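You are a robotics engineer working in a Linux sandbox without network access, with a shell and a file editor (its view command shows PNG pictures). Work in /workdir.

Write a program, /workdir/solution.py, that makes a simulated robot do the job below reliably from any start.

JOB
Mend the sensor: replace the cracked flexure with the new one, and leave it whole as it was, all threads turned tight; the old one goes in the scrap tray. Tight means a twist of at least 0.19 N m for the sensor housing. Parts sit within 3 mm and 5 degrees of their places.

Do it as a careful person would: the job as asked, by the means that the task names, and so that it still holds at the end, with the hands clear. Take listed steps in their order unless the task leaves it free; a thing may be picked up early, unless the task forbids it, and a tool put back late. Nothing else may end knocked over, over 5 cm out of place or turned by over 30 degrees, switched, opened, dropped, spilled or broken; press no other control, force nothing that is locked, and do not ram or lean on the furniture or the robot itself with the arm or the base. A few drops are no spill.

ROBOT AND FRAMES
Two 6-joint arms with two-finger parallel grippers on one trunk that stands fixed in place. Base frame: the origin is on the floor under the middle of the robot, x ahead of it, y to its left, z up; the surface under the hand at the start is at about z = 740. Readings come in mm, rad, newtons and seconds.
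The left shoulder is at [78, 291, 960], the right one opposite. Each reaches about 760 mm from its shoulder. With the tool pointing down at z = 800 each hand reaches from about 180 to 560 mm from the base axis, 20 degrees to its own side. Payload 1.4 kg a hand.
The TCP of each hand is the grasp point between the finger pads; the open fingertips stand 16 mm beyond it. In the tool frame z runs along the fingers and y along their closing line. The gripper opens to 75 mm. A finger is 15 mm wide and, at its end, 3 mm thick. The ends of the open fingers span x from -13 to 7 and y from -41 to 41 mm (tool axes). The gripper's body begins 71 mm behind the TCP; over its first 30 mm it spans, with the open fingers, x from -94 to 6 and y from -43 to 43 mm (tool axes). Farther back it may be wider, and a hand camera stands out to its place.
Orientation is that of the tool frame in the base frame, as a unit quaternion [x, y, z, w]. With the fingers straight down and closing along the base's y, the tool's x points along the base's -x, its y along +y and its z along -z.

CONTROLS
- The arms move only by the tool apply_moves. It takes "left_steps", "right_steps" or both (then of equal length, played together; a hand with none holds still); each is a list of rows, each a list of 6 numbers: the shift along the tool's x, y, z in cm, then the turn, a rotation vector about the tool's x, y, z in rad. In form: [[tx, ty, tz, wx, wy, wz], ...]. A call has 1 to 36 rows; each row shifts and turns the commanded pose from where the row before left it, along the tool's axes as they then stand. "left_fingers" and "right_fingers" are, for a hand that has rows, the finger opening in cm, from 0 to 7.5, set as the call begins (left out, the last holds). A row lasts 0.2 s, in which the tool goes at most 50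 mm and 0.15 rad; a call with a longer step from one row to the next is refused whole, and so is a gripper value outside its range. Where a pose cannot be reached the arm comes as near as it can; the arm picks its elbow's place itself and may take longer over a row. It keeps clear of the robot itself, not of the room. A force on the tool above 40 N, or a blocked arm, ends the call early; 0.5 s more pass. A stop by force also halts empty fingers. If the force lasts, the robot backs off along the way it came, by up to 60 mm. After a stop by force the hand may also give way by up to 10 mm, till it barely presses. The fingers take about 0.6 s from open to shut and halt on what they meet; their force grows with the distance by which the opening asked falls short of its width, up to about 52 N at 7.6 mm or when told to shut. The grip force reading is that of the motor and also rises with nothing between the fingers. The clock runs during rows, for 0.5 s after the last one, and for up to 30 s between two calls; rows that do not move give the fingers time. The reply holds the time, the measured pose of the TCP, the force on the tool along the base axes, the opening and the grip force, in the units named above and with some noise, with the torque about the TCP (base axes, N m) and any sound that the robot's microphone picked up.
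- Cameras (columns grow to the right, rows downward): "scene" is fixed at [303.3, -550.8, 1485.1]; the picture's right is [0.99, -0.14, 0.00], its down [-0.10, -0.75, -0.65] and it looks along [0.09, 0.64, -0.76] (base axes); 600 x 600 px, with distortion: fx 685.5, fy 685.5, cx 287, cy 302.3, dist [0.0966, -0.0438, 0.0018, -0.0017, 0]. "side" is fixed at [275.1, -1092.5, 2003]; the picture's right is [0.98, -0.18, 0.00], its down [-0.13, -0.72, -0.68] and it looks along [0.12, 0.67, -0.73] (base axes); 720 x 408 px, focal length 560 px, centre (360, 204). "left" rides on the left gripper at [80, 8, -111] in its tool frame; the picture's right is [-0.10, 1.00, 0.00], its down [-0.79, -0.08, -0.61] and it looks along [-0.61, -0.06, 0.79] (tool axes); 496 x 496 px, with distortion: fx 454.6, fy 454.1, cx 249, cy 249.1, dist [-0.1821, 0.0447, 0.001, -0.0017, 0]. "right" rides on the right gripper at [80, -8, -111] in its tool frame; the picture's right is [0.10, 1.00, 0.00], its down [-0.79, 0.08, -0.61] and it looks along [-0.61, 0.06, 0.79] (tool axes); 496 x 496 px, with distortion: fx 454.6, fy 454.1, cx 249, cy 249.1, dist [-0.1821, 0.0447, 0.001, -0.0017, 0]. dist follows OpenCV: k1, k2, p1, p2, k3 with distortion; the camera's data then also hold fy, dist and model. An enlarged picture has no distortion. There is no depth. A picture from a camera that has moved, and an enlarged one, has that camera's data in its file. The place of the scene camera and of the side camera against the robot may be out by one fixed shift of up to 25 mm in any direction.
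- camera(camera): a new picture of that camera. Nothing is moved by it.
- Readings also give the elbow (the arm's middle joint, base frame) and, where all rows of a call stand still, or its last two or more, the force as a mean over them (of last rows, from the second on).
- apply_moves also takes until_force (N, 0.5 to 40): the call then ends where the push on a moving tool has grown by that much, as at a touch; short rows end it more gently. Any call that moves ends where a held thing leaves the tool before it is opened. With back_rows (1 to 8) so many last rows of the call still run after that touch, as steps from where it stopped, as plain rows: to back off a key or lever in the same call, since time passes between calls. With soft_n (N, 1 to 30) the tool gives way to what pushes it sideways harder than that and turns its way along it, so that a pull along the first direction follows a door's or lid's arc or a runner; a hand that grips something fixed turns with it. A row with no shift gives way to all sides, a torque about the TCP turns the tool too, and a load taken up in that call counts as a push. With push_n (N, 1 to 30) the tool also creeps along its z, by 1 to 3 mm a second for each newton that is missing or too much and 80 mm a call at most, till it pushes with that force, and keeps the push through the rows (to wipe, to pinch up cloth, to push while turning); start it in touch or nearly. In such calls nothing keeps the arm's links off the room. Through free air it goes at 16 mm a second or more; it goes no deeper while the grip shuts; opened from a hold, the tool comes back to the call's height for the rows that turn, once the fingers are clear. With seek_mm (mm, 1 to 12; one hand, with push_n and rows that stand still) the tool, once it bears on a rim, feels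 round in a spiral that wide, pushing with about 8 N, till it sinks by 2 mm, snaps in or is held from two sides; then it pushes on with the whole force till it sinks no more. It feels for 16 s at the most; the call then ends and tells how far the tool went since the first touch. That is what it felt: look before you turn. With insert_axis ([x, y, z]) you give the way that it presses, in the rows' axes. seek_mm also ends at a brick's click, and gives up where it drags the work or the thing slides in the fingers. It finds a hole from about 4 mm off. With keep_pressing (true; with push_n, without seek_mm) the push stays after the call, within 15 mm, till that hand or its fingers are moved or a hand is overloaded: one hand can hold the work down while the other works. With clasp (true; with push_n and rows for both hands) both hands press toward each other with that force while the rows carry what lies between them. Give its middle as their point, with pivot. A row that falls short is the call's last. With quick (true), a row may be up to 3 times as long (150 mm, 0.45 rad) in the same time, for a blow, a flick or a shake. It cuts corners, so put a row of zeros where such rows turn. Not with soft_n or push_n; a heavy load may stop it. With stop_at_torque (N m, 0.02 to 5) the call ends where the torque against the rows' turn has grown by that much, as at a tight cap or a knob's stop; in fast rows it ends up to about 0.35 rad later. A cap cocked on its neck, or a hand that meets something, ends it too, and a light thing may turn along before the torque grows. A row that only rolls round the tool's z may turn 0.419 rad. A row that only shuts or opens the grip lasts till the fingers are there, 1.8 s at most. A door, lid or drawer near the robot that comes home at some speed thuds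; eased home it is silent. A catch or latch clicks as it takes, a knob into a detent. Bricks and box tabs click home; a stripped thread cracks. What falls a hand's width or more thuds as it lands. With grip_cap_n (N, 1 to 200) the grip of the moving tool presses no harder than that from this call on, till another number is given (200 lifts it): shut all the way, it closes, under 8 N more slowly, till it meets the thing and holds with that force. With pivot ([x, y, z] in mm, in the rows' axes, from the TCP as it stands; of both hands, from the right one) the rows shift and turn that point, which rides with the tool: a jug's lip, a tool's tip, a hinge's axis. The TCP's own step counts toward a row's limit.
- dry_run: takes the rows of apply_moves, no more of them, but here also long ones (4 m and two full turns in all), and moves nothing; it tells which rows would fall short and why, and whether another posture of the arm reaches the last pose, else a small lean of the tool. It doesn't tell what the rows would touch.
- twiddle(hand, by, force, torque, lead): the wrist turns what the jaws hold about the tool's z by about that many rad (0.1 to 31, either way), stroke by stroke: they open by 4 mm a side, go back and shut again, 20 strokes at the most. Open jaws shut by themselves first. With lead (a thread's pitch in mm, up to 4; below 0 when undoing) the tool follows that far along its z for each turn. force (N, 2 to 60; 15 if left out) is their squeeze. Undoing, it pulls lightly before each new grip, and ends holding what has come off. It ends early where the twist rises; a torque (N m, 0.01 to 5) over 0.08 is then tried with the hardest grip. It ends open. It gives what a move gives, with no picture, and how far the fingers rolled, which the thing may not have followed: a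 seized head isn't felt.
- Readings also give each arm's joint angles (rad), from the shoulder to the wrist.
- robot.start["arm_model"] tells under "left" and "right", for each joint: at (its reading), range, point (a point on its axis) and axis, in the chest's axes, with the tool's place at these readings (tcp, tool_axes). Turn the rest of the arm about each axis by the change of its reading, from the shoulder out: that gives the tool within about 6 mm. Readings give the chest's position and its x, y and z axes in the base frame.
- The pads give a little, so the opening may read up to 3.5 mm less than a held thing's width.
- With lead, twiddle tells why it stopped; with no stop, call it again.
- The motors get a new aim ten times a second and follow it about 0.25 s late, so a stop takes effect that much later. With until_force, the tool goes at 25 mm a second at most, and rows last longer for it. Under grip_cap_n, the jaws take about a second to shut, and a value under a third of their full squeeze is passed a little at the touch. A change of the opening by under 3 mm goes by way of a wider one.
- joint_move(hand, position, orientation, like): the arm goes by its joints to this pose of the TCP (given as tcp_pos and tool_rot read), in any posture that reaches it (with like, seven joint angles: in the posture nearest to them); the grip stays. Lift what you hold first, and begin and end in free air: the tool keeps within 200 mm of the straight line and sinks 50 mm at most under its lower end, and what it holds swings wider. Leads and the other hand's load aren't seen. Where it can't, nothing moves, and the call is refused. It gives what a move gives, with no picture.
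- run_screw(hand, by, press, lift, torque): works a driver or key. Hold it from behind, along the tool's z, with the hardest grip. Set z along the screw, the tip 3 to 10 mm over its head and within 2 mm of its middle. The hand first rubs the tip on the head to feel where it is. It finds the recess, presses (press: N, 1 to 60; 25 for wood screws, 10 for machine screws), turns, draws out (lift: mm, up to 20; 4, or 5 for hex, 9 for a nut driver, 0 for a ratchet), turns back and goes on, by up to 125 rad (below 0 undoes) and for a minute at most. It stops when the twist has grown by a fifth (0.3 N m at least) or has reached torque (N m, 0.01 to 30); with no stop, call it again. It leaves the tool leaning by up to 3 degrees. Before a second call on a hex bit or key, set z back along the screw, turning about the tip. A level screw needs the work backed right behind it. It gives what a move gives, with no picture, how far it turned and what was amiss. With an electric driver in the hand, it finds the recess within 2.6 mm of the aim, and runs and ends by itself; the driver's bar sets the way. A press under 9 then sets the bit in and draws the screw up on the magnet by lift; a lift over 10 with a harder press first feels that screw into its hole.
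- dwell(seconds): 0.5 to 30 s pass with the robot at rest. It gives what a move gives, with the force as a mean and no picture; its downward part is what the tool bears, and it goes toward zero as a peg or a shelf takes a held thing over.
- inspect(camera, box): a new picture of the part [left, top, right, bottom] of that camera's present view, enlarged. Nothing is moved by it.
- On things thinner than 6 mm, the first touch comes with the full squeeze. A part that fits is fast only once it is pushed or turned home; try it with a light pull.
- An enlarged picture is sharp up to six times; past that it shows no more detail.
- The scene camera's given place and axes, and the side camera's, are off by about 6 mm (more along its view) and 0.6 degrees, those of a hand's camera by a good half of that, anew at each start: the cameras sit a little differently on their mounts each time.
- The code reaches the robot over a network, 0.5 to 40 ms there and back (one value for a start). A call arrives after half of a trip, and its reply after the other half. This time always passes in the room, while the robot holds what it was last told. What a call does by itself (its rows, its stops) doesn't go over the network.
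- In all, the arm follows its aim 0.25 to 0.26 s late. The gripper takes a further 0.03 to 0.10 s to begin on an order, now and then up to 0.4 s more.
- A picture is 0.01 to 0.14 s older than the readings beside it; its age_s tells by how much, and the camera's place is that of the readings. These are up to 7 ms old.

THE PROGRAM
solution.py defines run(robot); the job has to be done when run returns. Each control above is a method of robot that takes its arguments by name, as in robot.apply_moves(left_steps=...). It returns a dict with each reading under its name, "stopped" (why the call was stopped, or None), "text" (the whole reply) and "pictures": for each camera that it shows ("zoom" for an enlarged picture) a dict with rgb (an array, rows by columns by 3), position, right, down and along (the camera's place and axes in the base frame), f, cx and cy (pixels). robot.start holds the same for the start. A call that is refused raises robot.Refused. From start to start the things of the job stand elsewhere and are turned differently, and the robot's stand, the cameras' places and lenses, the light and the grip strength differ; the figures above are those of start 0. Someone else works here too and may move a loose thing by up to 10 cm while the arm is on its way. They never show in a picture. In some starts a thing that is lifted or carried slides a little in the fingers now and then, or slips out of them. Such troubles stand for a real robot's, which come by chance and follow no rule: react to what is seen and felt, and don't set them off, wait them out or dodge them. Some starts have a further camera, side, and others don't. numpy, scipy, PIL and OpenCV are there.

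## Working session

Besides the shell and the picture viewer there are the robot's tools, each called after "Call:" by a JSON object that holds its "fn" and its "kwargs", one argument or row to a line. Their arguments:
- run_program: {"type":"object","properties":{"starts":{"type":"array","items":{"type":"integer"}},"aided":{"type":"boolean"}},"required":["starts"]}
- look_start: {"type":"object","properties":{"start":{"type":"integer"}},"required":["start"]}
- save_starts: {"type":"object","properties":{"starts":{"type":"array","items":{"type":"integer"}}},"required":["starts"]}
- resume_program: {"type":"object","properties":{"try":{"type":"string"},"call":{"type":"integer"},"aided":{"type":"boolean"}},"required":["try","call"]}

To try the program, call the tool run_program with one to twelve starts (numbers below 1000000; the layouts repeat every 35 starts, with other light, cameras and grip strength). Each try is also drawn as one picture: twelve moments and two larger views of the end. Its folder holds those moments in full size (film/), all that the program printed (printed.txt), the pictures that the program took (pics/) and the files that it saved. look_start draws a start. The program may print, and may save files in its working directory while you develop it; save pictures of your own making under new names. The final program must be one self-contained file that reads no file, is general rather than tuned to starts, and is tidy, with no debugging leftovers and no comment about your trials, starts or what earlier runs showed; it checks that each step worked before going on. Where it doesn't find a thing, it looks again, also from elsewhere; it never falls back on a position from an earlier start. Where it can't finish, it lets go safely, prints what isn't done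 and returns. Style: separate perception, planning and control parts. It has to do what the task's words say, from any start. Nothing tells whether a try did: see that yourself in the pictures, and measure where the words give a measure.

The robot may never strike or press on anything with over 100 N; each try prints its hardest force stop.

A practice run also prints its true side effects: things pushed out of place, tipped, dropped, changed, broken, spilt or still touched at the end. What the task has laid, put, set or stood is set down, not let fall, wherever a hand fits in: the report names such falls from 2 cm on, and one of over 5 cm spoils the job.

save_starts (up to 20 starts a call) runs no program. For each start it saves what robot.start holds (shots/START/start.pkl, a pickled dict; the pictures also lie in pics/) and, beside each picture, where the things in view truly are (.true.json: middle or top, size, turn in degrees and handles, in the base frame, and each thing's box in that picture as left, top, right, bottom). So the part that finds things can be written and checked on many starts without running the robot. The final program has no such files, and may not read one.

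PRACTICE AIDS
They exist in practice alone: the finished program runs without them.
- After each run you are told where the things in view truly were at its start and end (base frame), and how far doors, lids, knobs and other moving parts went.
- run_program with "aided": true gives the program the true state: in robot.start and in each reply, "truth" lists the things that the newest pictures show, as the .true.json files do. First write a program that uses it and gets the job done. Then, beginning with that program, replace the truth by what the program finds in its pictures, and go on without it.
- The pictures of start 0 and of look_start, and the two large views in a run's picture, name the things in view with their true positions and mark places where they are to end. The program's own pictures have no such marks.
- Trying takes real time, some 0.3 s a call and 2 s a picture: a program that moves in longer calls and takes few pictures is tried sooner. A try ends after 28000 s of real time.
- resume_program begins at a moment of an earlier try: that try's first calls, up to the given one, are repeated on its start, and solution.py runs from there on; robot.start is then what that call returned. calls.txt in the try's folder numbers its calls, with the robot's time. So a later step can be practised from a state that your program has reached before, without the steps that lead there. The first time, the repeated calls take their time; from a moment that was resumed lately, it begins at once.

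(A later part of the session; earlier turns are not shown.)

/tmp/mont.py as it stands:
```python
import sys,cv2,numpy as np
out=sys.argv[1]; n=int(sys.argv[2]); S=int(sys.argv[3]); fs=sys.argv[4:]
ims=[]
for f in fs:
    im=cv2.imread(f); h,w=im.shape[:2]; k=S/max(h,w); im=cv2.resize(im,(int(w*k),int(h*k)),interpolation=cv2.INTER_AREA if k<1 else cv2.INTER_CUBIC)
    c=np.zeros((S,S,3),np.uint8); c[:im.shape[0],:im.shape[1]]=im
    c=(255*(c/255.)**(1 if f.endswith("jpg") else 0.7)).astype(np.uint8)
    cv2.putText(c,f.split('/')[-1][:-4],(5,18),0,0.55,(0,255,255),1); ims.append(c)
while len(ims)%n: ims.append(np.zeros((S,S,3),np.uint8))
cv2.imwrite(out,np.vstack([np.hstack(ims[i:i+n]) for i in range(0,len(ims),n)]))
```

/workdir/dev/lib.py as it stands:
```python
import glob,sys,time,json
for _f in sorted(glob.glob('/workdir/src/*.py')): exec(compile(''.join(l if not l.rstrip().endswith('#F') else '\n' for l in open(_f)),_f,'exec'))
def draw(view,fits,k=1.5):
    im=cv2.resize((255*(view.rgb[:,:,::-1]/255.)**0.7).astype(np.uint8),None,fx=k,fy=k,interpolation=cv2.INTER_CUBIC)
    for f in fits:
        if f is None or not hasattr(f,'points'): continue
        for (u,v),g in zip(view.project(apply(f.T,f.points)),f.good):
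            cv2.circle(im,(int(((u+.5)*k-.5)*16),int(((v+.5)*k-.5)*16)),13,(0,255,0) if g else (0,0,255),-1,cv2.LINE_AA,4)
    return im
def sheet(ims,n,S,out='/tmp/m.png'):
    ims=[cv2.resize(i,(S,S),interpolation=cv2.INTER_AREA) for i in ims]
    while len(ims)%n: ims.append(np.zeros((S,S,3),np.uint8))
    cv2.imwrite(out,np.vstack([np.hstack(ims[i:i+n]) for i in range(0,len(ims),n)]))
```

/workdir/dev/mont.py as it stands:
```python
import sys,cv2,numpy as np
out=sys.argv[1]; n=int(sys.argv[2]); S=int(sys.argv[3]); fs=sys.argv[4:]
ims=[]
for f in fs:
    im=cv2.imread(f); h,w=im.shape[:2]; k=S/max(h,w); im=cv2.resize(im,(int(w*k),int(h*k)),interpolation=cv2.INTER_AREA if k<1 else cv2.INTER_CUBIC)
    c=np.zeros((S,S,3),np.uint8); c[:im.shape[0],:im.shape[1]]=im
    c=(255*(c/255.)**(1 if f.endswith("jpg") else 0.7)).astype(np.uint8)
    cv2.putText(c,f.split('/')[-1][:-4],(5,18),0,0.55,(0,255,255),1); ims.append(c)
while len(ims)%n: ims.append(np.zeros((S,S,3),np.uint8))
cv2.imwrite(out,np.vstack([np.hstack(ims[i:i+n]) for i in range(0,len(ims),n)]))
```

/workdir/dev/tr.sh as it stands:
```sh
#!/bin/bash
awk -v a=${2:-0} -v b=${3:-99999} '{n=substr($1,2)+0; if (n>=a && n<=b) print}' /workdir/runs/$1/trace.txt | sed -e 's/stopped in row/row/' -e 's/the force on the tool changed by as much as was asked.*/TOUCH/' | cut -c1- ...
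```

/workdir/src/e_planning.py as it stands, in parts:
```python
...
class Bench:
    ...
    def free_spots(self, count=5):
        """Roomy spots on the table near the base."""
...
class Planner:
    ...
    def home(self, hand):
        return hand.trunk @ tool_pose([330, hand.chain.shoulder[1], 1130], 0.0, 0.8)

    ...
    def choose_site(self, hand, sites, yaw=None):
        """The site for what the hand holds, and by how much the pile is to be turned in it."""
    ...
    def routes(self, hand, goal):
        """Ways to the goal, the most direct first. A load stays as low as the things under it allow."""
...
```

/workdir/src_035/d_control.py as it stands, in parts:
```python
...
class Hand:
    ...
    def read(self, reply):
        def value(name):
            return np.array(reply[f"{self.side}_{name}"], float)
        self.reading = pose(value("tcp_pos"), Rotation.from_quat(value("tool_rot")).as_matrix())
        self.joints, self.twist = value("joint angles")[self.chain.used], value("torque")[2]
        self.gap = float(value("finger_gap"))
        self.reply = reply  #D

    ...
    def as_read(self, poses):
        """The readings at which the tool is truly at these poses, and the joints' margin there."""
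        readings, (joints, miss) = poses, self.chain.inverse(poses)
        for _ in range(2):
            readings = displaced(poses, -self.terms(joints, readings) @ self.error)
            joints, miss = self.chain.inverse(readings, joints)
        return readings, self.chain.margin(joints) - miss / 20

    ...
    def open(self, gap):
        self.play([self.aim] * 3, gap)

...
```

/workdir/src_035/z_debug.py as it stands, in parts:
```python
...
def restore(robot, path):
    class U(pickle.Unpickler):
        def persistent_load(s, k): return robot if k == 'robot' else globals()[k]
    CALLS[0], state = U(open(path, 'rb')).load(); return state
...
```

```bash
cd /workdir; dev/tr.sh 037_start122 136 165 | cut -c1-170; grep -E "^\[(149|163) " runs/037_start122/log.txt | grep -v STEP | head -12 | cut -c1-330; cat > /tmp/t.py <<'EOF'
exec(open('/workdir/dev/lib.py').read())
def note(*a): print(*[round(x,2) if isinstance(x,float) else x for x in a])
d='runs/037_start122'
for st in (138,149):
    job=restore(None,f'{d}/states/{st}.pkl'); h=job.hands[1]
    for s in job.bench.free_spots(): print(s.T[:3,3],round(s.price,2),end=' '); job.planner.choose_site(h,[s])
    print(h.error.round(3))
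job=restore(None,f'{d}/states/163.pkl'); h=job.hands[1]
print(h.pose, h.joints, h.gap); print([ (len(w),h.as_read(w)[1].min()) for w in job.planner.routes(h,job.planner.home(h))])
EOF
python /tmp/t.py;  python dev/mont.py /tmp/m.png 3 500 runs/037_start122/dbg/0134*base* runs/037_start122/dbg/0138*held* runs/037_start122/dbg/0141*held*
```

```text
[136 264s] r n=5 p_cap_n=40 fingers=0 p=[480.7  -5.  802.2] lag=[ 0.6  3.  -1.7 -0.3  0.2  0.2] yaw=72 F=[6.6, 4.1, -0.4] T=[0.01, 0.12, 0.01] gap=49.5  
[137 267s] r n=11 l_force=15 p=[482.3  -4.2 851.6] lag=[ 2.4  3.7 -1.4 -0.2 -0.2  0.1] yaw=72 F=[-5.9, -4.7, -3.8] T=[0.01, -0.01, 0.01] gap=49.5  
[140 272s] r n=15  p=[353.   91.9 783.7] lag=[-1.5  1.2 -3.7 -0.6  0.6  0.3] yaw=70 F=[5.7, 5.7, -3.8] T=[0.0, 0.04, 0.01] gap=49.5  
[142 273s] r n=4  p=[355.4  93.7 771.1] lag=[-2.   0.7  2.  -0.5  0.5  0.4] yaw=70 F=[-4.3, -5.3, 1.9] T=[0.11, -0.03, 0.07] gap=49.5  
[143 274s] r n=9 l_force=8 p=[355.4  93.5 771.3] lag=[-2.   0.4 26.2 -0.6  0.7  0.3] yaw=70 F=[1.5, 3.9, 2.1] T=[-0.01, -0.06, 0.03] gap=49.5 row 4 (right hand): TOUCH
[144 276s] r n=17 l_force=10 p=[355.2  93.7 771.4] lag=[-2.2  0.6 26.3 -0.5  0.6  0.4] yaw=70 F=[2.2, 3.9, 1.3] T=[-0.02, -0.04, 0.01] gap=49.5 row 5 (right hand): TOUCH
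[145 278s] r n=17 l_force=13 p=[355.3  92.9 771.4] lag=[-2.2 -0.2 26.3 -0.6  0.7  0.2] yaw=70 F=[-5.9, -7.1, 1.7] T=[0.05, -0.02, 0.02] gap=49.5 row 6 (right hand): TOUCH
[146 279s] r n=3  p=[355.   91.6 773.3] lag=[-2.5 -1.4 -1.4 -0.8  0.8  0.2] yaw=70 F=[-1.7, -2.7, -3.8] T=[0.0, 0.02, -0.01] gap=49.5  
[148 280s] r n=3  p=[355.1  91.6 773.4] lag=[-2.4 -1.4 -1.3 -0.8  0.8  0.2] yaw=70 F=[-1.8, -2.5, -4.2] T=[0.03, -0.01, 0.04] gap=49.5  
[151 282s] r n=3  p=[355.1  91.7 773.5] lag=[-2.4 -1.3 -1.2 -0.8  0.8  0.2] yaw=70 F=[-1.4, -2.3, -4.5] T=[0.02, -0.03, 0.0] gap=49.5  
[154 283s] r n=3  p=[355.2  91.8 773.5] lag=[-2.3 -1.2 -1.2 -0.8  0.8  0.2] yaw=70 F=[-1.1, -1.4, -4.6] T=[0.01, 0.0, 0.0] gap=49.5  
[156 290s] r n=27  p=[ 554.3 -117.2  801. ] lag=[-0.4  2.1  0.5 -0.6  0.6  0.1] yaw=51 F=[-9.1, -3.4, -2.7] T=[-0.02, -0.04, -0.04] gap=49.5  
[157 292s] r n=17 l_force=8 p=[ 551.8 -117.9  784.3] lag=[-2.4 -0.6 30.3 -0.3  0.6  0. ] yaw=51 F=[0.2, 0.0, -5.3] T=[-0.02, -0.02, -0.01] gap=49.5 row 6 (right hand): TO
[158 293s] r n=22 l_force=10 p=[ 553.6 -117.4  783. ] lag=[-0.6 -0.2 29.  -0.3  0.4  0. ] yaw=51 F=[-9.4, -3.1, -2.6] T=[-0.05, -0.06, 0.01] gap=49.5 row 4 (right hand): 
[159 297s] r n=21 l_force=13 p=[ 551.3 -118.   769.2] lag=[-2.9 -0.7 15.1 -0.6  1.3  0.2] yaw=51 F=[-9.5, -4.1, 0.0] T=[0.01, -0.05, -0.03] gap=49.5 row 16 (right hand): 
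[160 298s] r n=12 l_force=13 p=[ 551.5 -118.5  769.2] lag=[-2.7 -1.2 15.1 -1.   1.4 -0. ] yaw=51 F=[-9.1, -2.6, 0.0] T=[-0.01, -0.05, 0.02] gap=49.5 row 6 (right hand): T
[161 300s] r n=3 fingers=6.6 p=[ 551.6 -118.5  769.6] lag=[-2.8 -0.5  0.3 -1.2  1.6  0. ] yaw=51 F=[-0.3, 0.1, 0.2] T=[0.01, -0.01, 0.0] gap=66.5  
[162 303s] r n=8  p=[ 548.2 -121.7  818.3] lag=[ 0.4  1.9 -1.  -0.8  0.6 -0. ] yaw=50 F=[-7.4, -2.5, 1.4] T=[0.03, -0.05, -0.01] gap=66.5  
[149 280s 644]   hold brass spacer + gauge board + pressure ring 0.89 146 [ 0.13  0.08 -0.95 -0.18 -0.71 -0.3 ]
[149 280s 644] site brass spacer + gauge board + pressure ring 100.00 None
[149 280s 645] site brass spacer + gauge board + pressure ring 100.00 None
[149 280s 645] !!! TROUBLE there is no room for the brass spacer + gauge board + pressure ring 
[163 303s 716] SNAP []
[163 303s 716] viewpoint right [ 551.49 -118.54  740.  ] 0.15 [ 453.87 -164.07  926.55]
[163 303s 716] viewpoint right [356.45  95.98 740.  ] 0.16 [299.25   4.7  926.55]
[163 303s 716] viewpoint right [352.46  -5.26 740.  ] 0.74 [261.9  -63.58 926.55]
[163 303s 717] viewpoint right [ 398.47 -193.89  740.  ] 0.36 [ 298.7  -234.5   926.55]
[163 303s 717] viewpoint right [386.41 185.91 740.  ] 1.24 [396.46  51.97 908.41]
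[163 303s 718] viewpoint right [ 557.76 -168.83  740.  ] 0.77 [ 453.65 -141.17  926.55]
[163 303s 718] viewpoint right [546.97 171.   740.  ] 1.13 [439.82  54.97 886.5 ]
[407.4  118.87 740.  ] 1.42 site brass spacer + gauge board + pressure ring 100.0 None
[357.4   98.87 740.  ] 1.6 site brass spacer + gauge board + pressure ring 1.61 ('table', array([357.4 ,  98.87, 740.  ]), np.float64(0.0))
[387.4  163.87 740.  ] 1.9 site brass spacer + gauge board + pressure ring 100.0 None
[337.4  143.87 740.  ] 2.05 site brass spacer + gauge board + pressure ring 2.64 ('table', array([337.4 , 143.87, 740.  ]), np.float64(0.0))
[307.4   83.87 740.  ] 2.2 site brass spacer + gauge board + pressure ring 2.32 ('table', array([307.4 ,  83.87, 740.  ]), np.float64(0.0))
[ 0.01  0.01 -0.01  0.01  0.01  0.01  1.84 -0.22 -0.85 -0.   -0.01  0.    9.64  2.43 -0.   -0.   -0.    0.03  1.1  -0.65 -0.89  0.   -0.    0.  ]
[402.4  113.87 740.  ] 1.41 site brass spacer + gauge board + pressure ring 100.0 None
[352.4   98.87 740.  ] 1.64 site brass spacer + gauge board + pressure ring 100.0 None
[387.4  158.87 740.  ] 1.86 site brass spacer + gauge board + pressure ring 100.0 None
[337.4  143.87 740.  ] 2.05 site brass spacer + gauge board + pressure ring 100.0 None
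[387.4  203.87 740.  ] 2.26 site brass spacer + gauge board + pressure ring 100.0 None
[ 0.01  0.01 -0.01  0.01  0.01  0.01  1.84 -0.22 -0.85 -0.   -0.01  0.    9.64  2.43 -0.   -0.   -0.    0.03  1.1  -0.65 -0.89  0.   -0.    0.  ]
[[  -0.63   -0.77    0.06  548.21]
 [  -0.77    0.64    0.09 -121.74]
 [  -0.11    0.01   -0.99  818.27]
 [   0.      0.      0.      1.  ]] [ 0.36  1.3   0.39  1.36  1.5  -0.49] 66.5
[]
```

View /tmp/m.png

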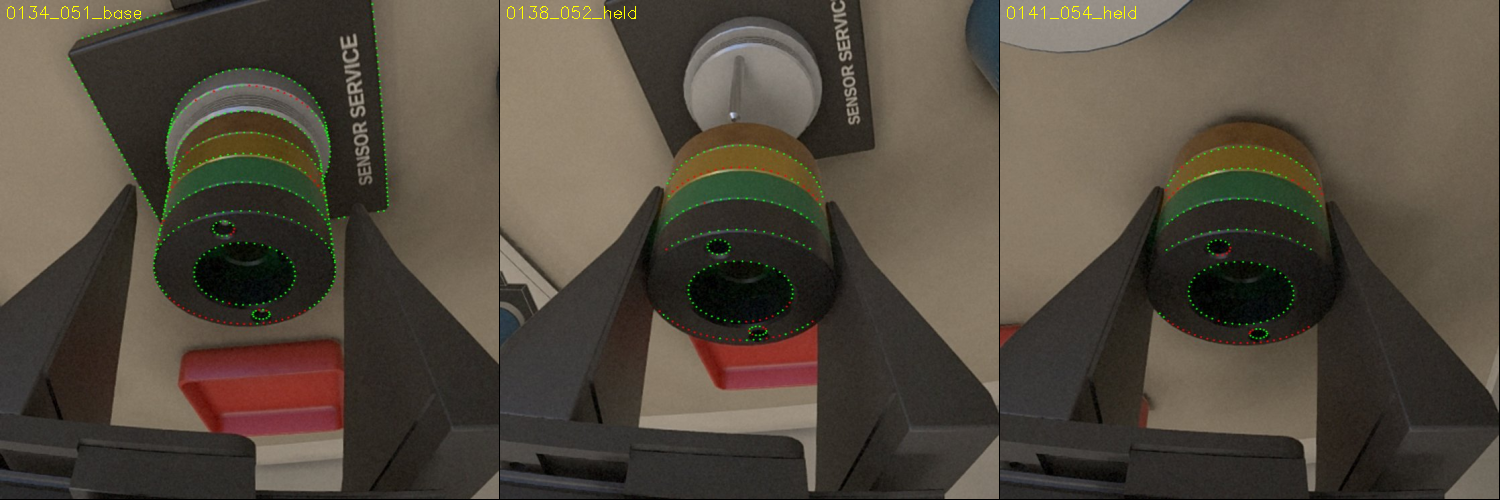

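```bash
cd /workdir; wc -l src/*; cat b.sh; cat src/a_geometry.py src/b_parts.py
```

```text
   330 src/a_geometry.py
   129 src/b_parts.py
   557 src/c_vision.py
   209 src/d_control.py
   383 src/e_planning.py
   295 src/f_scout.py
   463 src/g_job.py
    82 src/z_debug.py
  2448 total
#!/bin/bash
# ./b.sh [state.pkl]  : development build;  ./b.sh final : tidy build
cd /workdir
if [ "$1" = final ]; then cat src/[a-y]_*.py | grep -v '#D$' | sed 's/  #F$//' > solution.py
else cat src/[a-z]_*.py | grep -v '#F$' > solution.py; [ -n "$1" ] && echo "RESUME = '/workdir/$1'" >> solution.py; [ -n "$INJ" ] && echo "INJECT = $INJ" >> solution.py; fi
python -m py_compile solution.py && wc -l solution.py; python -m pyflakes solution.py 2>/dev/null | head
"""Mend the force sensor: take it apart, swap the flexure, put it together again.

Lengths are in mm, angles in rad, poses are 4 x 4 matrices. The work frame is the
robot's base frame, pinned to the sensor's base plate as the hand cameras see it.
"""
import collections
import copy
import itertools

import cv2
import numpy as np
from scipy.spatial.transform import Rotation


class Trouble(Exception):
    """A step did not work; weight tells how much of the robot's patience that uses up."""

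    weight = 1.0


class Missing(Trouble):
    """A long search has not turned a thing up."""

    weight = 3.0


class NoWay(Trouble):
    """A move was planned, but the arm cannot make it."""

    weight = 0.5


MISHAPS = (Trouble, ValueError, IndexError, cv2.error)  # the last three: a picture or a way that defies reckoning


# ======================================================================== geometry

UP = np.array([0.0, 0.0, 1.0])
MIDDLE = np.array([400.0, 0.0, 800.0])  # of the space that the hands work in


def rot(w):
    return Rotation.from_rotvec(w).as_matrix()


def rotvec(R):
    return Rotation.from_matrix(R).as_rotvec()


def pose(p=(0, 0, 0), R=np.eye(3)):
    T = np.eye(4)
    T[:3, :3], T[:3, 3] = R, p
    return T


def upright(p, yaw=0.0):
    return pose(p, rot(yaw * UP))


def inv(T):
    return pose(-T[:3, :3].T @ T[:3, 3], T[:3, :3].T)


def apply(T, points):
    return np.asarray(points, float) @ T[:3, :3].T + T[:3, 3]


def unit(v):
    return v / np.maximum(np.linalg.norm(v, axis=-1, keepdims=True), 1e-12)


def norm(v):
    return float(np.linalg.norm(v))


def wrap(angle, period=2 * np.pi):
    return (angle + period / 2) % period - period / 2


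def yaw_of(T):
    return np.arctan2(-T[..., 0, 1], T[..., 1, 1])


def lean_of(T):
    return np.arccos(np.clip(T[2, 2], -1, 1))


def apart(A, B):
    """Level distance between two poses."""
    return norm(A[:2, 3] - B[:2, 3])


def raised(T, dz):
    return pose(dz * UP) @ T


def at_height(T, z):
    return raised(T, z - T[2, 3])


def levelled(T, pivot):
    """T, set upright by a turn about its point pivot."""
    return upright(apply(T, pivot), yaw_of(T)) @ pose(-np.array(pivot, float))


def backed(T, distance):
    """The tool pose T, drawn back along the fingers."""
    return T @ pose(-distance * UP)


def spun(T, angle):
    """T, turned about its own z."""
    return T @ upright((0, 0, 0), angle)


def offset(A, B):
    """Shift and turn that lead from pose A to pose B, in the work frame's axes."""
    return np.r_[B[:3, 3] - A[:3, 3], rotvec(B[:3, :3] @ A[:3, :3].T)]


def displaced(T, d):
    T = np.array(T, float)
    T[..., :3, 3] += d[..., :3]
    T[..., :3, :3] = rot(d[..., 3:]) @ T[..., :3, :3]
    return T


def closeness(poses, T, shift, turn):
    """From 1 for poses that equal T towards 0 for those that differ by much more than this shift or turn."""
    shifts, turns = poses[:, :3, 3] - T[:3, 3], rotvec(poses[:, :3, :3] @ T[:3, :3].T)
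    return np.exp(-((shifts / shift) ** 2 + (turns / turn) ** 2).sum(1))


def line(A, B, pace, turn=0.12, least=1):
    """Poses along the straight way from A to B: at least so many, and at most pace mm and turn rad apart."""
    way = offset(A, B)
    count = int(np.ceil(max(1, least, norm(way[:3]) / pace, norm(way[3:]) / turn)))
    return [displaced(A, way * k / count) for k in range(1, count + 1)]


def tool_pose(p, yaw, pitch=0.0):
    """Fingers down, closing line level; pitch leans the fingertips away from the camera."""
    return pose(p, rot(yaw * UP) @ rot([0, -pitch, 0]) @ np.diag([-1.0, 1.0, -1.0]))


def circle(radius, count):
    a = (np.arange(count) + 0.5) * 2 * np.pi / count
    return radius * np.c_[np.cos(a), np.sin(a), 0 * a]


def slab(start, way, low, high):
    way = np.where(np.abs(way) < 1e-9, 1e-9, way)
    a, b = (low - start) / way, (high - start) / way
    return np.minimum(a, b), np.maximum(a, b)


def across(points, out, eye):
    """Normals of a level edge that are square to the line of sight; out is its normal in the level."""
    N = unit(np.cross(np.cross(UP, out), points - eye))
    return N * np.sign((N * out).sum(1))[:, None]


class Box:
    """A flat block with rounded edges."""

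    def __init__(self, low, high, bevel=0.0):
        self.low, self.high, self.bevel = np.array(low, float), np.array(high, float), bevel
        self.top = self.high[2]

    def beside(self, points):
        """Level distance of points from the solid, below zero within its outline."""
        x, y = (np.maximum(self.low[k] - points[..., k], points[..., k] - self.high[k]) for k in (0, 1))
        return np.hypot(np.maximum(x, 0), np.maximum(y, 0)) + np.minimum(np.maximum(x, y), 0)

    def entry(self, eye, ways, grow=0.0):
        """Where each ray eye + t * way enters the solid (inf if it misses)."""
        a, b = slab(eye, ways, self.low - grow, self.high + grow)
        return np.where(a.max(1) < b.min(1), a.max(1), np.inf)

    def outline(self, eye, step=2.5):
        """Points and outward normals of the outline as seen from eye."""
        low, high, points, normals = self.low + self.bevel, self.high - self.bevel, [], []
        for k, sign in itertools.product((0, 1), (-1, 1)):
            along = np.arange(self.low[1 - k] + 2, self.high[1 - k] - 1.99, step)
            P = np.zeros((len(along), 3))
            P[:, 1 - k], P[:, k] = along, high[k] if sign > 0 else low[k]
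            P[:, 2] = low[2] if (eye[k] - P[0, k]) * sign > 0 else high[2]
            N = across(P, np.tile(sign * np.eye(3)[k], (len(P), 1)), eye)
            points.append(P + self.bevel * N)
            normals.append(N)
        return np.vstack(points), np.vstack(normals)


class Cylinder:
    """An upright cylinder."""

    def __init__(self, radius, low, high, xy=(0, 0)):
        self.radius, self.low, self.high, self.xy = radius, low, high, np.array(xy, float)
        self.top = high

    def shifted(self, dz):
        return type(self)(self.radius, self.low + dz, self.high + dz, self.xy)

    def hull(self, grow=0.0):
        rim = circle(self.radius + grow, 16)
        return np.vstack([rim + [*self.xy, self.low - grow], rim + [*self.xy, self.high + grow]])

    def beside(self, points):
        return np.hypot(points[..., 0] - self.xy[0], points[..., 1] - self.xy[1]) - self.radius

    def entry(self, eye, ways, grow=0.0):
        o = eye[:2] - self.xy
        A, B = np.maximum((ways[:, :2] ** 2).sum(1), 1e-12), ways[:, :2] @ o
        D = B * B - A * (o @ o - (self.radius + grow) ** 2)
        root = np.sqrt(np.maximum(D, 0))
        a, b = slab(eye[2], ways[:, 2], self.low - grow, self.high + grow)
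        a, b = np.maximum(a, (-B - root) / A), np.minimum(b, (root - B) / A)
        return np.where((D > 0) & (a < b), a, np.inf)

    def rims(self):
        """Heights of the round edges that are wide enough to be seen."""
        return (self.high - 0.2, self.low + 0.2) if self.radius > 3 else ()

    def sides(self, eye, step=2.0):
        """Points and outward normals of the two straight outlines."""
        o = eye[:2] - self.xy
        z = np.arange(self.low + 1, self.high - 0.99, step) if norm(o) > 1.05 * self.radius else np.zeros(0)
        half = np.arccos(min(1.0, self.radius / max(norm(o), 1e-9)))
        a = np.repeat(np.arctan2(o[1], o[0]) + np.array([-half, half]), len(z))
        N = np.c_[np.cos(a), np.sin(a), 0 * a]
        return N * self.radius + np.c_[np.tile(self.xy, (len(a), 1)), np.tile(z, 2)], N


class Ball(Cylinder):
    """The ball that fills a cylinder as high as it is wide."""

    @property
    def centre(self):
        return np.r_[self.xy, self.low + self.radius]

    def entry(self, eye, ways, grow=0.0):
        t = ways @ (self.centre - eye) / (ways ** 2).sum(1)
        depth = (self.radius + grow) ** 2 - ((eye + t[:, None] * ways - self.centre) ** 2).sum(1)
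        return np.where(depth > 0, t - np.sqrt(np.abs(depth) / (ways ** 2).sum(1)), np.inf)

    def rims(self):
        return ()

    def sides(self, eye, step=1.0):
        way = unit(eye - self.centre)
        level = unit(np.cross(UP + 1e-6, way))
        N = circle(1.0, int(2 * np.pi * self.radius / step)) @ np.array([level, np.cross(way, level), way])
        return self.centre + self.radius * N, N


def in_sight(points, eye, solids, grow=0.0, reach=1.0):
    """Which points no solid hides; with reach=inf, which have none behind them either."""
    free = np.ones(len(points), bool)
    for solid in solids:
        free &= solid.entry(eye, points - eye, grow) >= reach
    return free


class Chain:
    """Kinematics of one arm."""

    def __init__(self, start, side):
        model = start["arm_model"][side]
        chest = pose(start["chest position"], np.array(start["chest axes"]).T)
        self.used = [k for k, axis in enumerate(model["axis"]) if norm(axis) > 0.5]
        self.at, self.limits = np.array(model["at"])[self.used], np.array(model["range"])[self.used]
        self.points = apply(chest, np.array(model["point"])[self.used])
        self.axes = unit(np.array(model["axis"])[self.used] @ chest[:3, :3].T)
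        self.tool = chest @ pose(model["tcp"], rot(rotvec(np.array(model["tool_axes"]).T)))
        self.sense, self.shoulder = np.sign(self.axes[0, 2]), self.points[0]

    def forward(self, q):
        """Tool axes, tool place and Jacobian for each row of joint angles."""
        R, shift, axes, points = np.tile(np.eye(3), (len(q), 1, 1)), np.zeros((len(q), 3)), [], []
        for k in range(6):
            axes.append(R @ self.axes[k])
            points.append(R @ self.points[k] + shift)
            R = R @ rot((q[:, k] - self.at[k])[:, None] * self.axes[k])
            shift = points[-1] - R @ self.points[k]
        p, axes, points = R @ self.tool[:3, 3] + shift, np.stack(axes, 1), np.stack(points, 1)
        jacobian = np.concatenate([np.cross(axes, p[:, None] - points), axes], 2).transpose(0, 2, 1)
        return R @ self.tool[:3, :3], p, jacobian

    def bearing(self, points):
        way = points - self.shoulder
        return np.arctan2(way[..., 1], way[..., 0])

    def inverse(self, poses, near=None):
        """Joint angles for each pose, and how far they miss it."""
        if near is None:
            bearing = self.bearing(poses[:, :3, 3])
            q = np.tile([0, 0.7, 1.3, 1.1, 1.57, 0], (len(poses), 1))
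            q[:, 0], q[:, 5] = self.sense * bearing, self.sense * wrap(bearing - yaw_of(poses))
        else:
            q = near.copy()
        weight = np.array([1, 1, 1, 200, 200, 200.0])
        for _ in range(9 if near is None else 4):
            R, p, J = self.forward(q)
            turn = rotvec(poses[:, :3, :3] @ R.transpose(0, 2, 1))
            miss, J = np.c_[poses[:, :3, 3] - p, turn] * weight, J * weight[:, None]
            Jt = J.transpose(0, 2, 1)
            step = np.linalg.solve(Jt @ J + 30 * np.eye(6), Jt @ miss[..., None])[..., 0]
            q += step / np.maximum(1, np.abs(step).max(1, keepdims=True) / 0.4)
            q[:, 2] = np.maximum(q[:, 2], 0.3)
        return q, np.linalg.norm(miss, axis=1)

    def between(self, A, B, pace):
        """Poses from A to B, with all joints turning evenly."""
        ends = np.array([A, B])
        first, last = self.inverse(ends, self.inverse(ends)[0])[0]
        R, p, _ = self.forward(np.linspace(first, last, int(np.abs(last - first) @ [400, 400, 300, 250, 200, 80] / pace / 1.5) + 2))
        return np.array([A, *map(pose, p[1:-1], R[1:-1]), B])

    def margin(self, q):
        """Distance of the nearest joint from its limit, or of the elbow from nearly straight."""
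        low = np.where(np.arange(6) == 2, 0.4, self.limits[:, 0])
        return np.minimum(q - low, self.limits[:, 1] - q).min(1)

    def sensitivity(self, q):
        """How offsets of the joints, of the tool and of the arm's foot displace the tool."""
        R, p, J = self.forward(q)
        tool, foot = np.zeros((len(q), 6, 6)), np.tile(np.eye(6), (len(q), 1, 1))
        tool[:, :3, :3] = tool[:, 3:, 3:] = R
        foot[:, :3, 3:] = np.cross(np.eye(3), p[:, None] - MIDDLE).transpose(0, 2, 1)
        return np.concatenate([J, tool, foot], 2)


# =========================================================================== things

TABLE = 740.0
PIN_SPACING = 19.7
PIN_TOP = 76.0
THREAD_LENGTH, LEAD = 4.6, 1.5 / (2 * np.pi)  # LEAD: the housing's rise for each rad


def round_mark(radius, z, xy=(0, 0)):
    """Points and outward normals of a level circle."""
    out = circle(1.0, int(np.clip(radius * 3, 14, 80)))
    return out * radius + [*xy, z], out


def polygon_mark(corners, z, step=1.8):
    """Points and outward normals of a level polygon whose corners go round to the left."""
    corners, points, normals = np.c_[corners, np.full(len(corners), z)], [], []
    for a, b in zip(corners, np.roll(corners, -1, 0)):
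        count = max(1, int(norm(b - a) / step))
        points.append(a + (np.arange(count)[:, None] + 0.5) / count * (b - a))
        normals.append(np.tile(unit(np.cross(b - a, UP)), (count, 1)))
    return np.vstack(points), np.vstack(normals)


def joined(marks):
    return np.vstack([m[0] for m in marks]), np.vstack([m[1] for m in marks])


def rectangle(x, y, centre=(0, 0)):
    return np.array([(x, y), (-x, y), (-x, -y), (x, -y)]) + centre


class Part:
    """A part of the sensor, with its origin in the middle of its underside.

    seat is its height over the table when fitted, body the cylinder that the fingers take,
    tip how high over the origin the fingertips end, marks the edges on the body's ends.
    """

    def __init__(self, name, seat, colour, body, marks, tip=3.0, more=(), pinned=False):
        self.name, self.seat, self.colour, self.body, self.tip, self.pinned = name, seat, colour, body, tip, pinned
        self.solids, self.marks = [body, *more], marks
        self.height, self.middle = max(solid.high for solid in self.solids), (body.low + body.high) / 2 * UP

    @property
    def prone(self):
        """The part's pose on its side, with its body over the origin and its foot towards x."""
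        foot = min(self.solids, key=lambda solid: solid.low)
        slope = np.arctan2(self.body.radius - foot.radius, foot.high)
        return pose(self.body.radius * UP) @ self.tilted(slope - np.pi / 2)

    def tilted(self, angle):
        """The part's pose with its middle at the origin, turned about y."""
        return pose(R=rot([0, angle, 0])) @ pose(-self.middle)

    def overturned(self, T):
        """The pose T with top and underside changed over."""
        return T @ pose(self.middle) @ self.tilted(np.pi)


def ring(name, seat, colour, height, bore, pattern=()):
    holes = [(bore, (0, 0)), (2.65, (0, -PIN_SPACING)), (2.65, (0, PIN_SPACING))]
    marks = [round_mark(radius, z, xy) for z in (0, height) for radius, xy in holes]
    marks += [polygon_mark(corners, height) for corners in pattern]
    return Part(name, seat, colour, Cylinder(25.15, 0, height), marks, pinned=True)


WINDOW = np.array([(7.3, 1.9), (14.6, 1.9), (10.6, 10.6), (1.9, 14.6), (1.9, 7.3)])
WINDOWS = [WINDOW @ rot(k * np.pi / 2 * UP)[:2, :2] for k in range(4)]
GAUGES = [rectangle(2, 3, centre) for centre in rectangle(10.5, 5)]

OLD = ring("cracked flexure", 32, "warm", 12, 4.45, WINDOWS)
NEW = ring("new flexure", 32, "pale", 12, 4.45, WINDOWS)
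SPACER = ring("brass spacer", 44, "warm", 10, 14.0)
GAUGE = ring("gauge board", 54, "green", 12, 7.2, GAUGES)
CLAMP = ring("pressure ring", 66, "plain", 10.4, 14.0)
HOUSING = Part("housing", 24, "blue", Cylinder(29.3, 0, 58.3), [round_mark(5.6, 58.3), round_mark(26, 0)], tip=31.5)
RUBY = Ball(3.7, 84.1, 91.5)
STYLUS = Part("stylus", 36, "ruby", Cylinder(9, 46.4, 62), [], tip=48,
              more=[Cylinder(4, 0, 46.4), Cylinder(2, 62, 84.5), RUBY])
AS_FOUND = [OLD, SPACER, GAUGE, CLAMP, HOUSING, STYLUS]
MENDED = [NEW, SPACER, GAUGE, CLAMP, HOUSING, STYLUS]

# The base's frame lies on the table, with y through its two tabs and its two pins, and x away from the robot.
PLATE = [Box((-50, -50, 0), (50, 50, 11.8), 0.9), Box((-11.85, 45, 0), (11.85, 72.65, 3.7), 0.6),
         Box((-11.85, -72.65, 0), (11.85, -45, 3.7), 0.6)]
PLATE_OUTLINE = [(50, -50), (50, 50), (12, 50), (12, 72.5), (-12, 72.5), (-12, 50),
                 (-50, 50), (-50, -50), (-12, -50), (-12, -72.5), (12, -72.5), (12, -50)]
COLLAR = Cylinder(29.2, 12, 24)
BOSS = Cylinder(25.5, 24, 31.6)
PINS = [Cylinder(2, 32, PIN_TOP - 2, (0, side * PIN_SPACING)) for side in (-1, 1)]

TRAY_FLOOR, TRAY_WALL = 4.0, 25.0
TRAY = [Box((-55, -55, 0), (55, 55, TRAY_FLOOR)),
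        Box((-55, -55, 0), (-51, 55, TRAY_WALL)), Box((51, -55, 0), (55, 55, TRAY_WALL)),
        Box((-55, -55, 0), (55, -51, TRAY_WALL)), Box((-55, 51, 0), (55, 55, TRAY_WALL))]
SPARES = Box((-85, -45, 0), (85, 45, 6))
SOCKET, SOCKET_BORE = Cylinder(8.5, 6, 36, (45, 0)), 4.9


def stacked(parts, origin):
    """The solids and marks of parts that sit as in the sensor, measured from the height origin."""
    if HOUSING in parts:
        parts = parts[parts.index(HOUSING):]
    solids = [solid.shifted(part.seat - origin) for part in parts for solid in part.solids]
    marks = [(P + (part.seat - origin) * UP, out) for part in parts for P, out in part.marks]
    return solids, marks


class Pile:
    """One part, or several on top of each other.

    T is the pose of the lowest (None while it is lost), depth how far the pile must rise to come free of
    what it sits in, hints the sites where it may be if lost. A fallen pile may lie anyhow.
    """

    def __init__(self, parts, T, depth=0.0, hints=(), fallen=False):
        self.parts, self.foot, self.T, self.depth = list(parts), parts[0], T, depth
        self.hints, self.fallen, self.misses = list(hints), fallen, 0
        self.solids, self.marks = stacked(self.parts, self.foot.seat)
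        self.height = max(solid.high for solid in self.solids)
        self.width = 2 * self.foot.body.radius
        self.opening = min(75.0, self.width + (12 if fallen else 16))
        self.name = " + ".join(part.name for part in parts)

    def hull(self, grow=0.0):
        return np.vstack([solid.hull(grow) for solid in self.solids])
```

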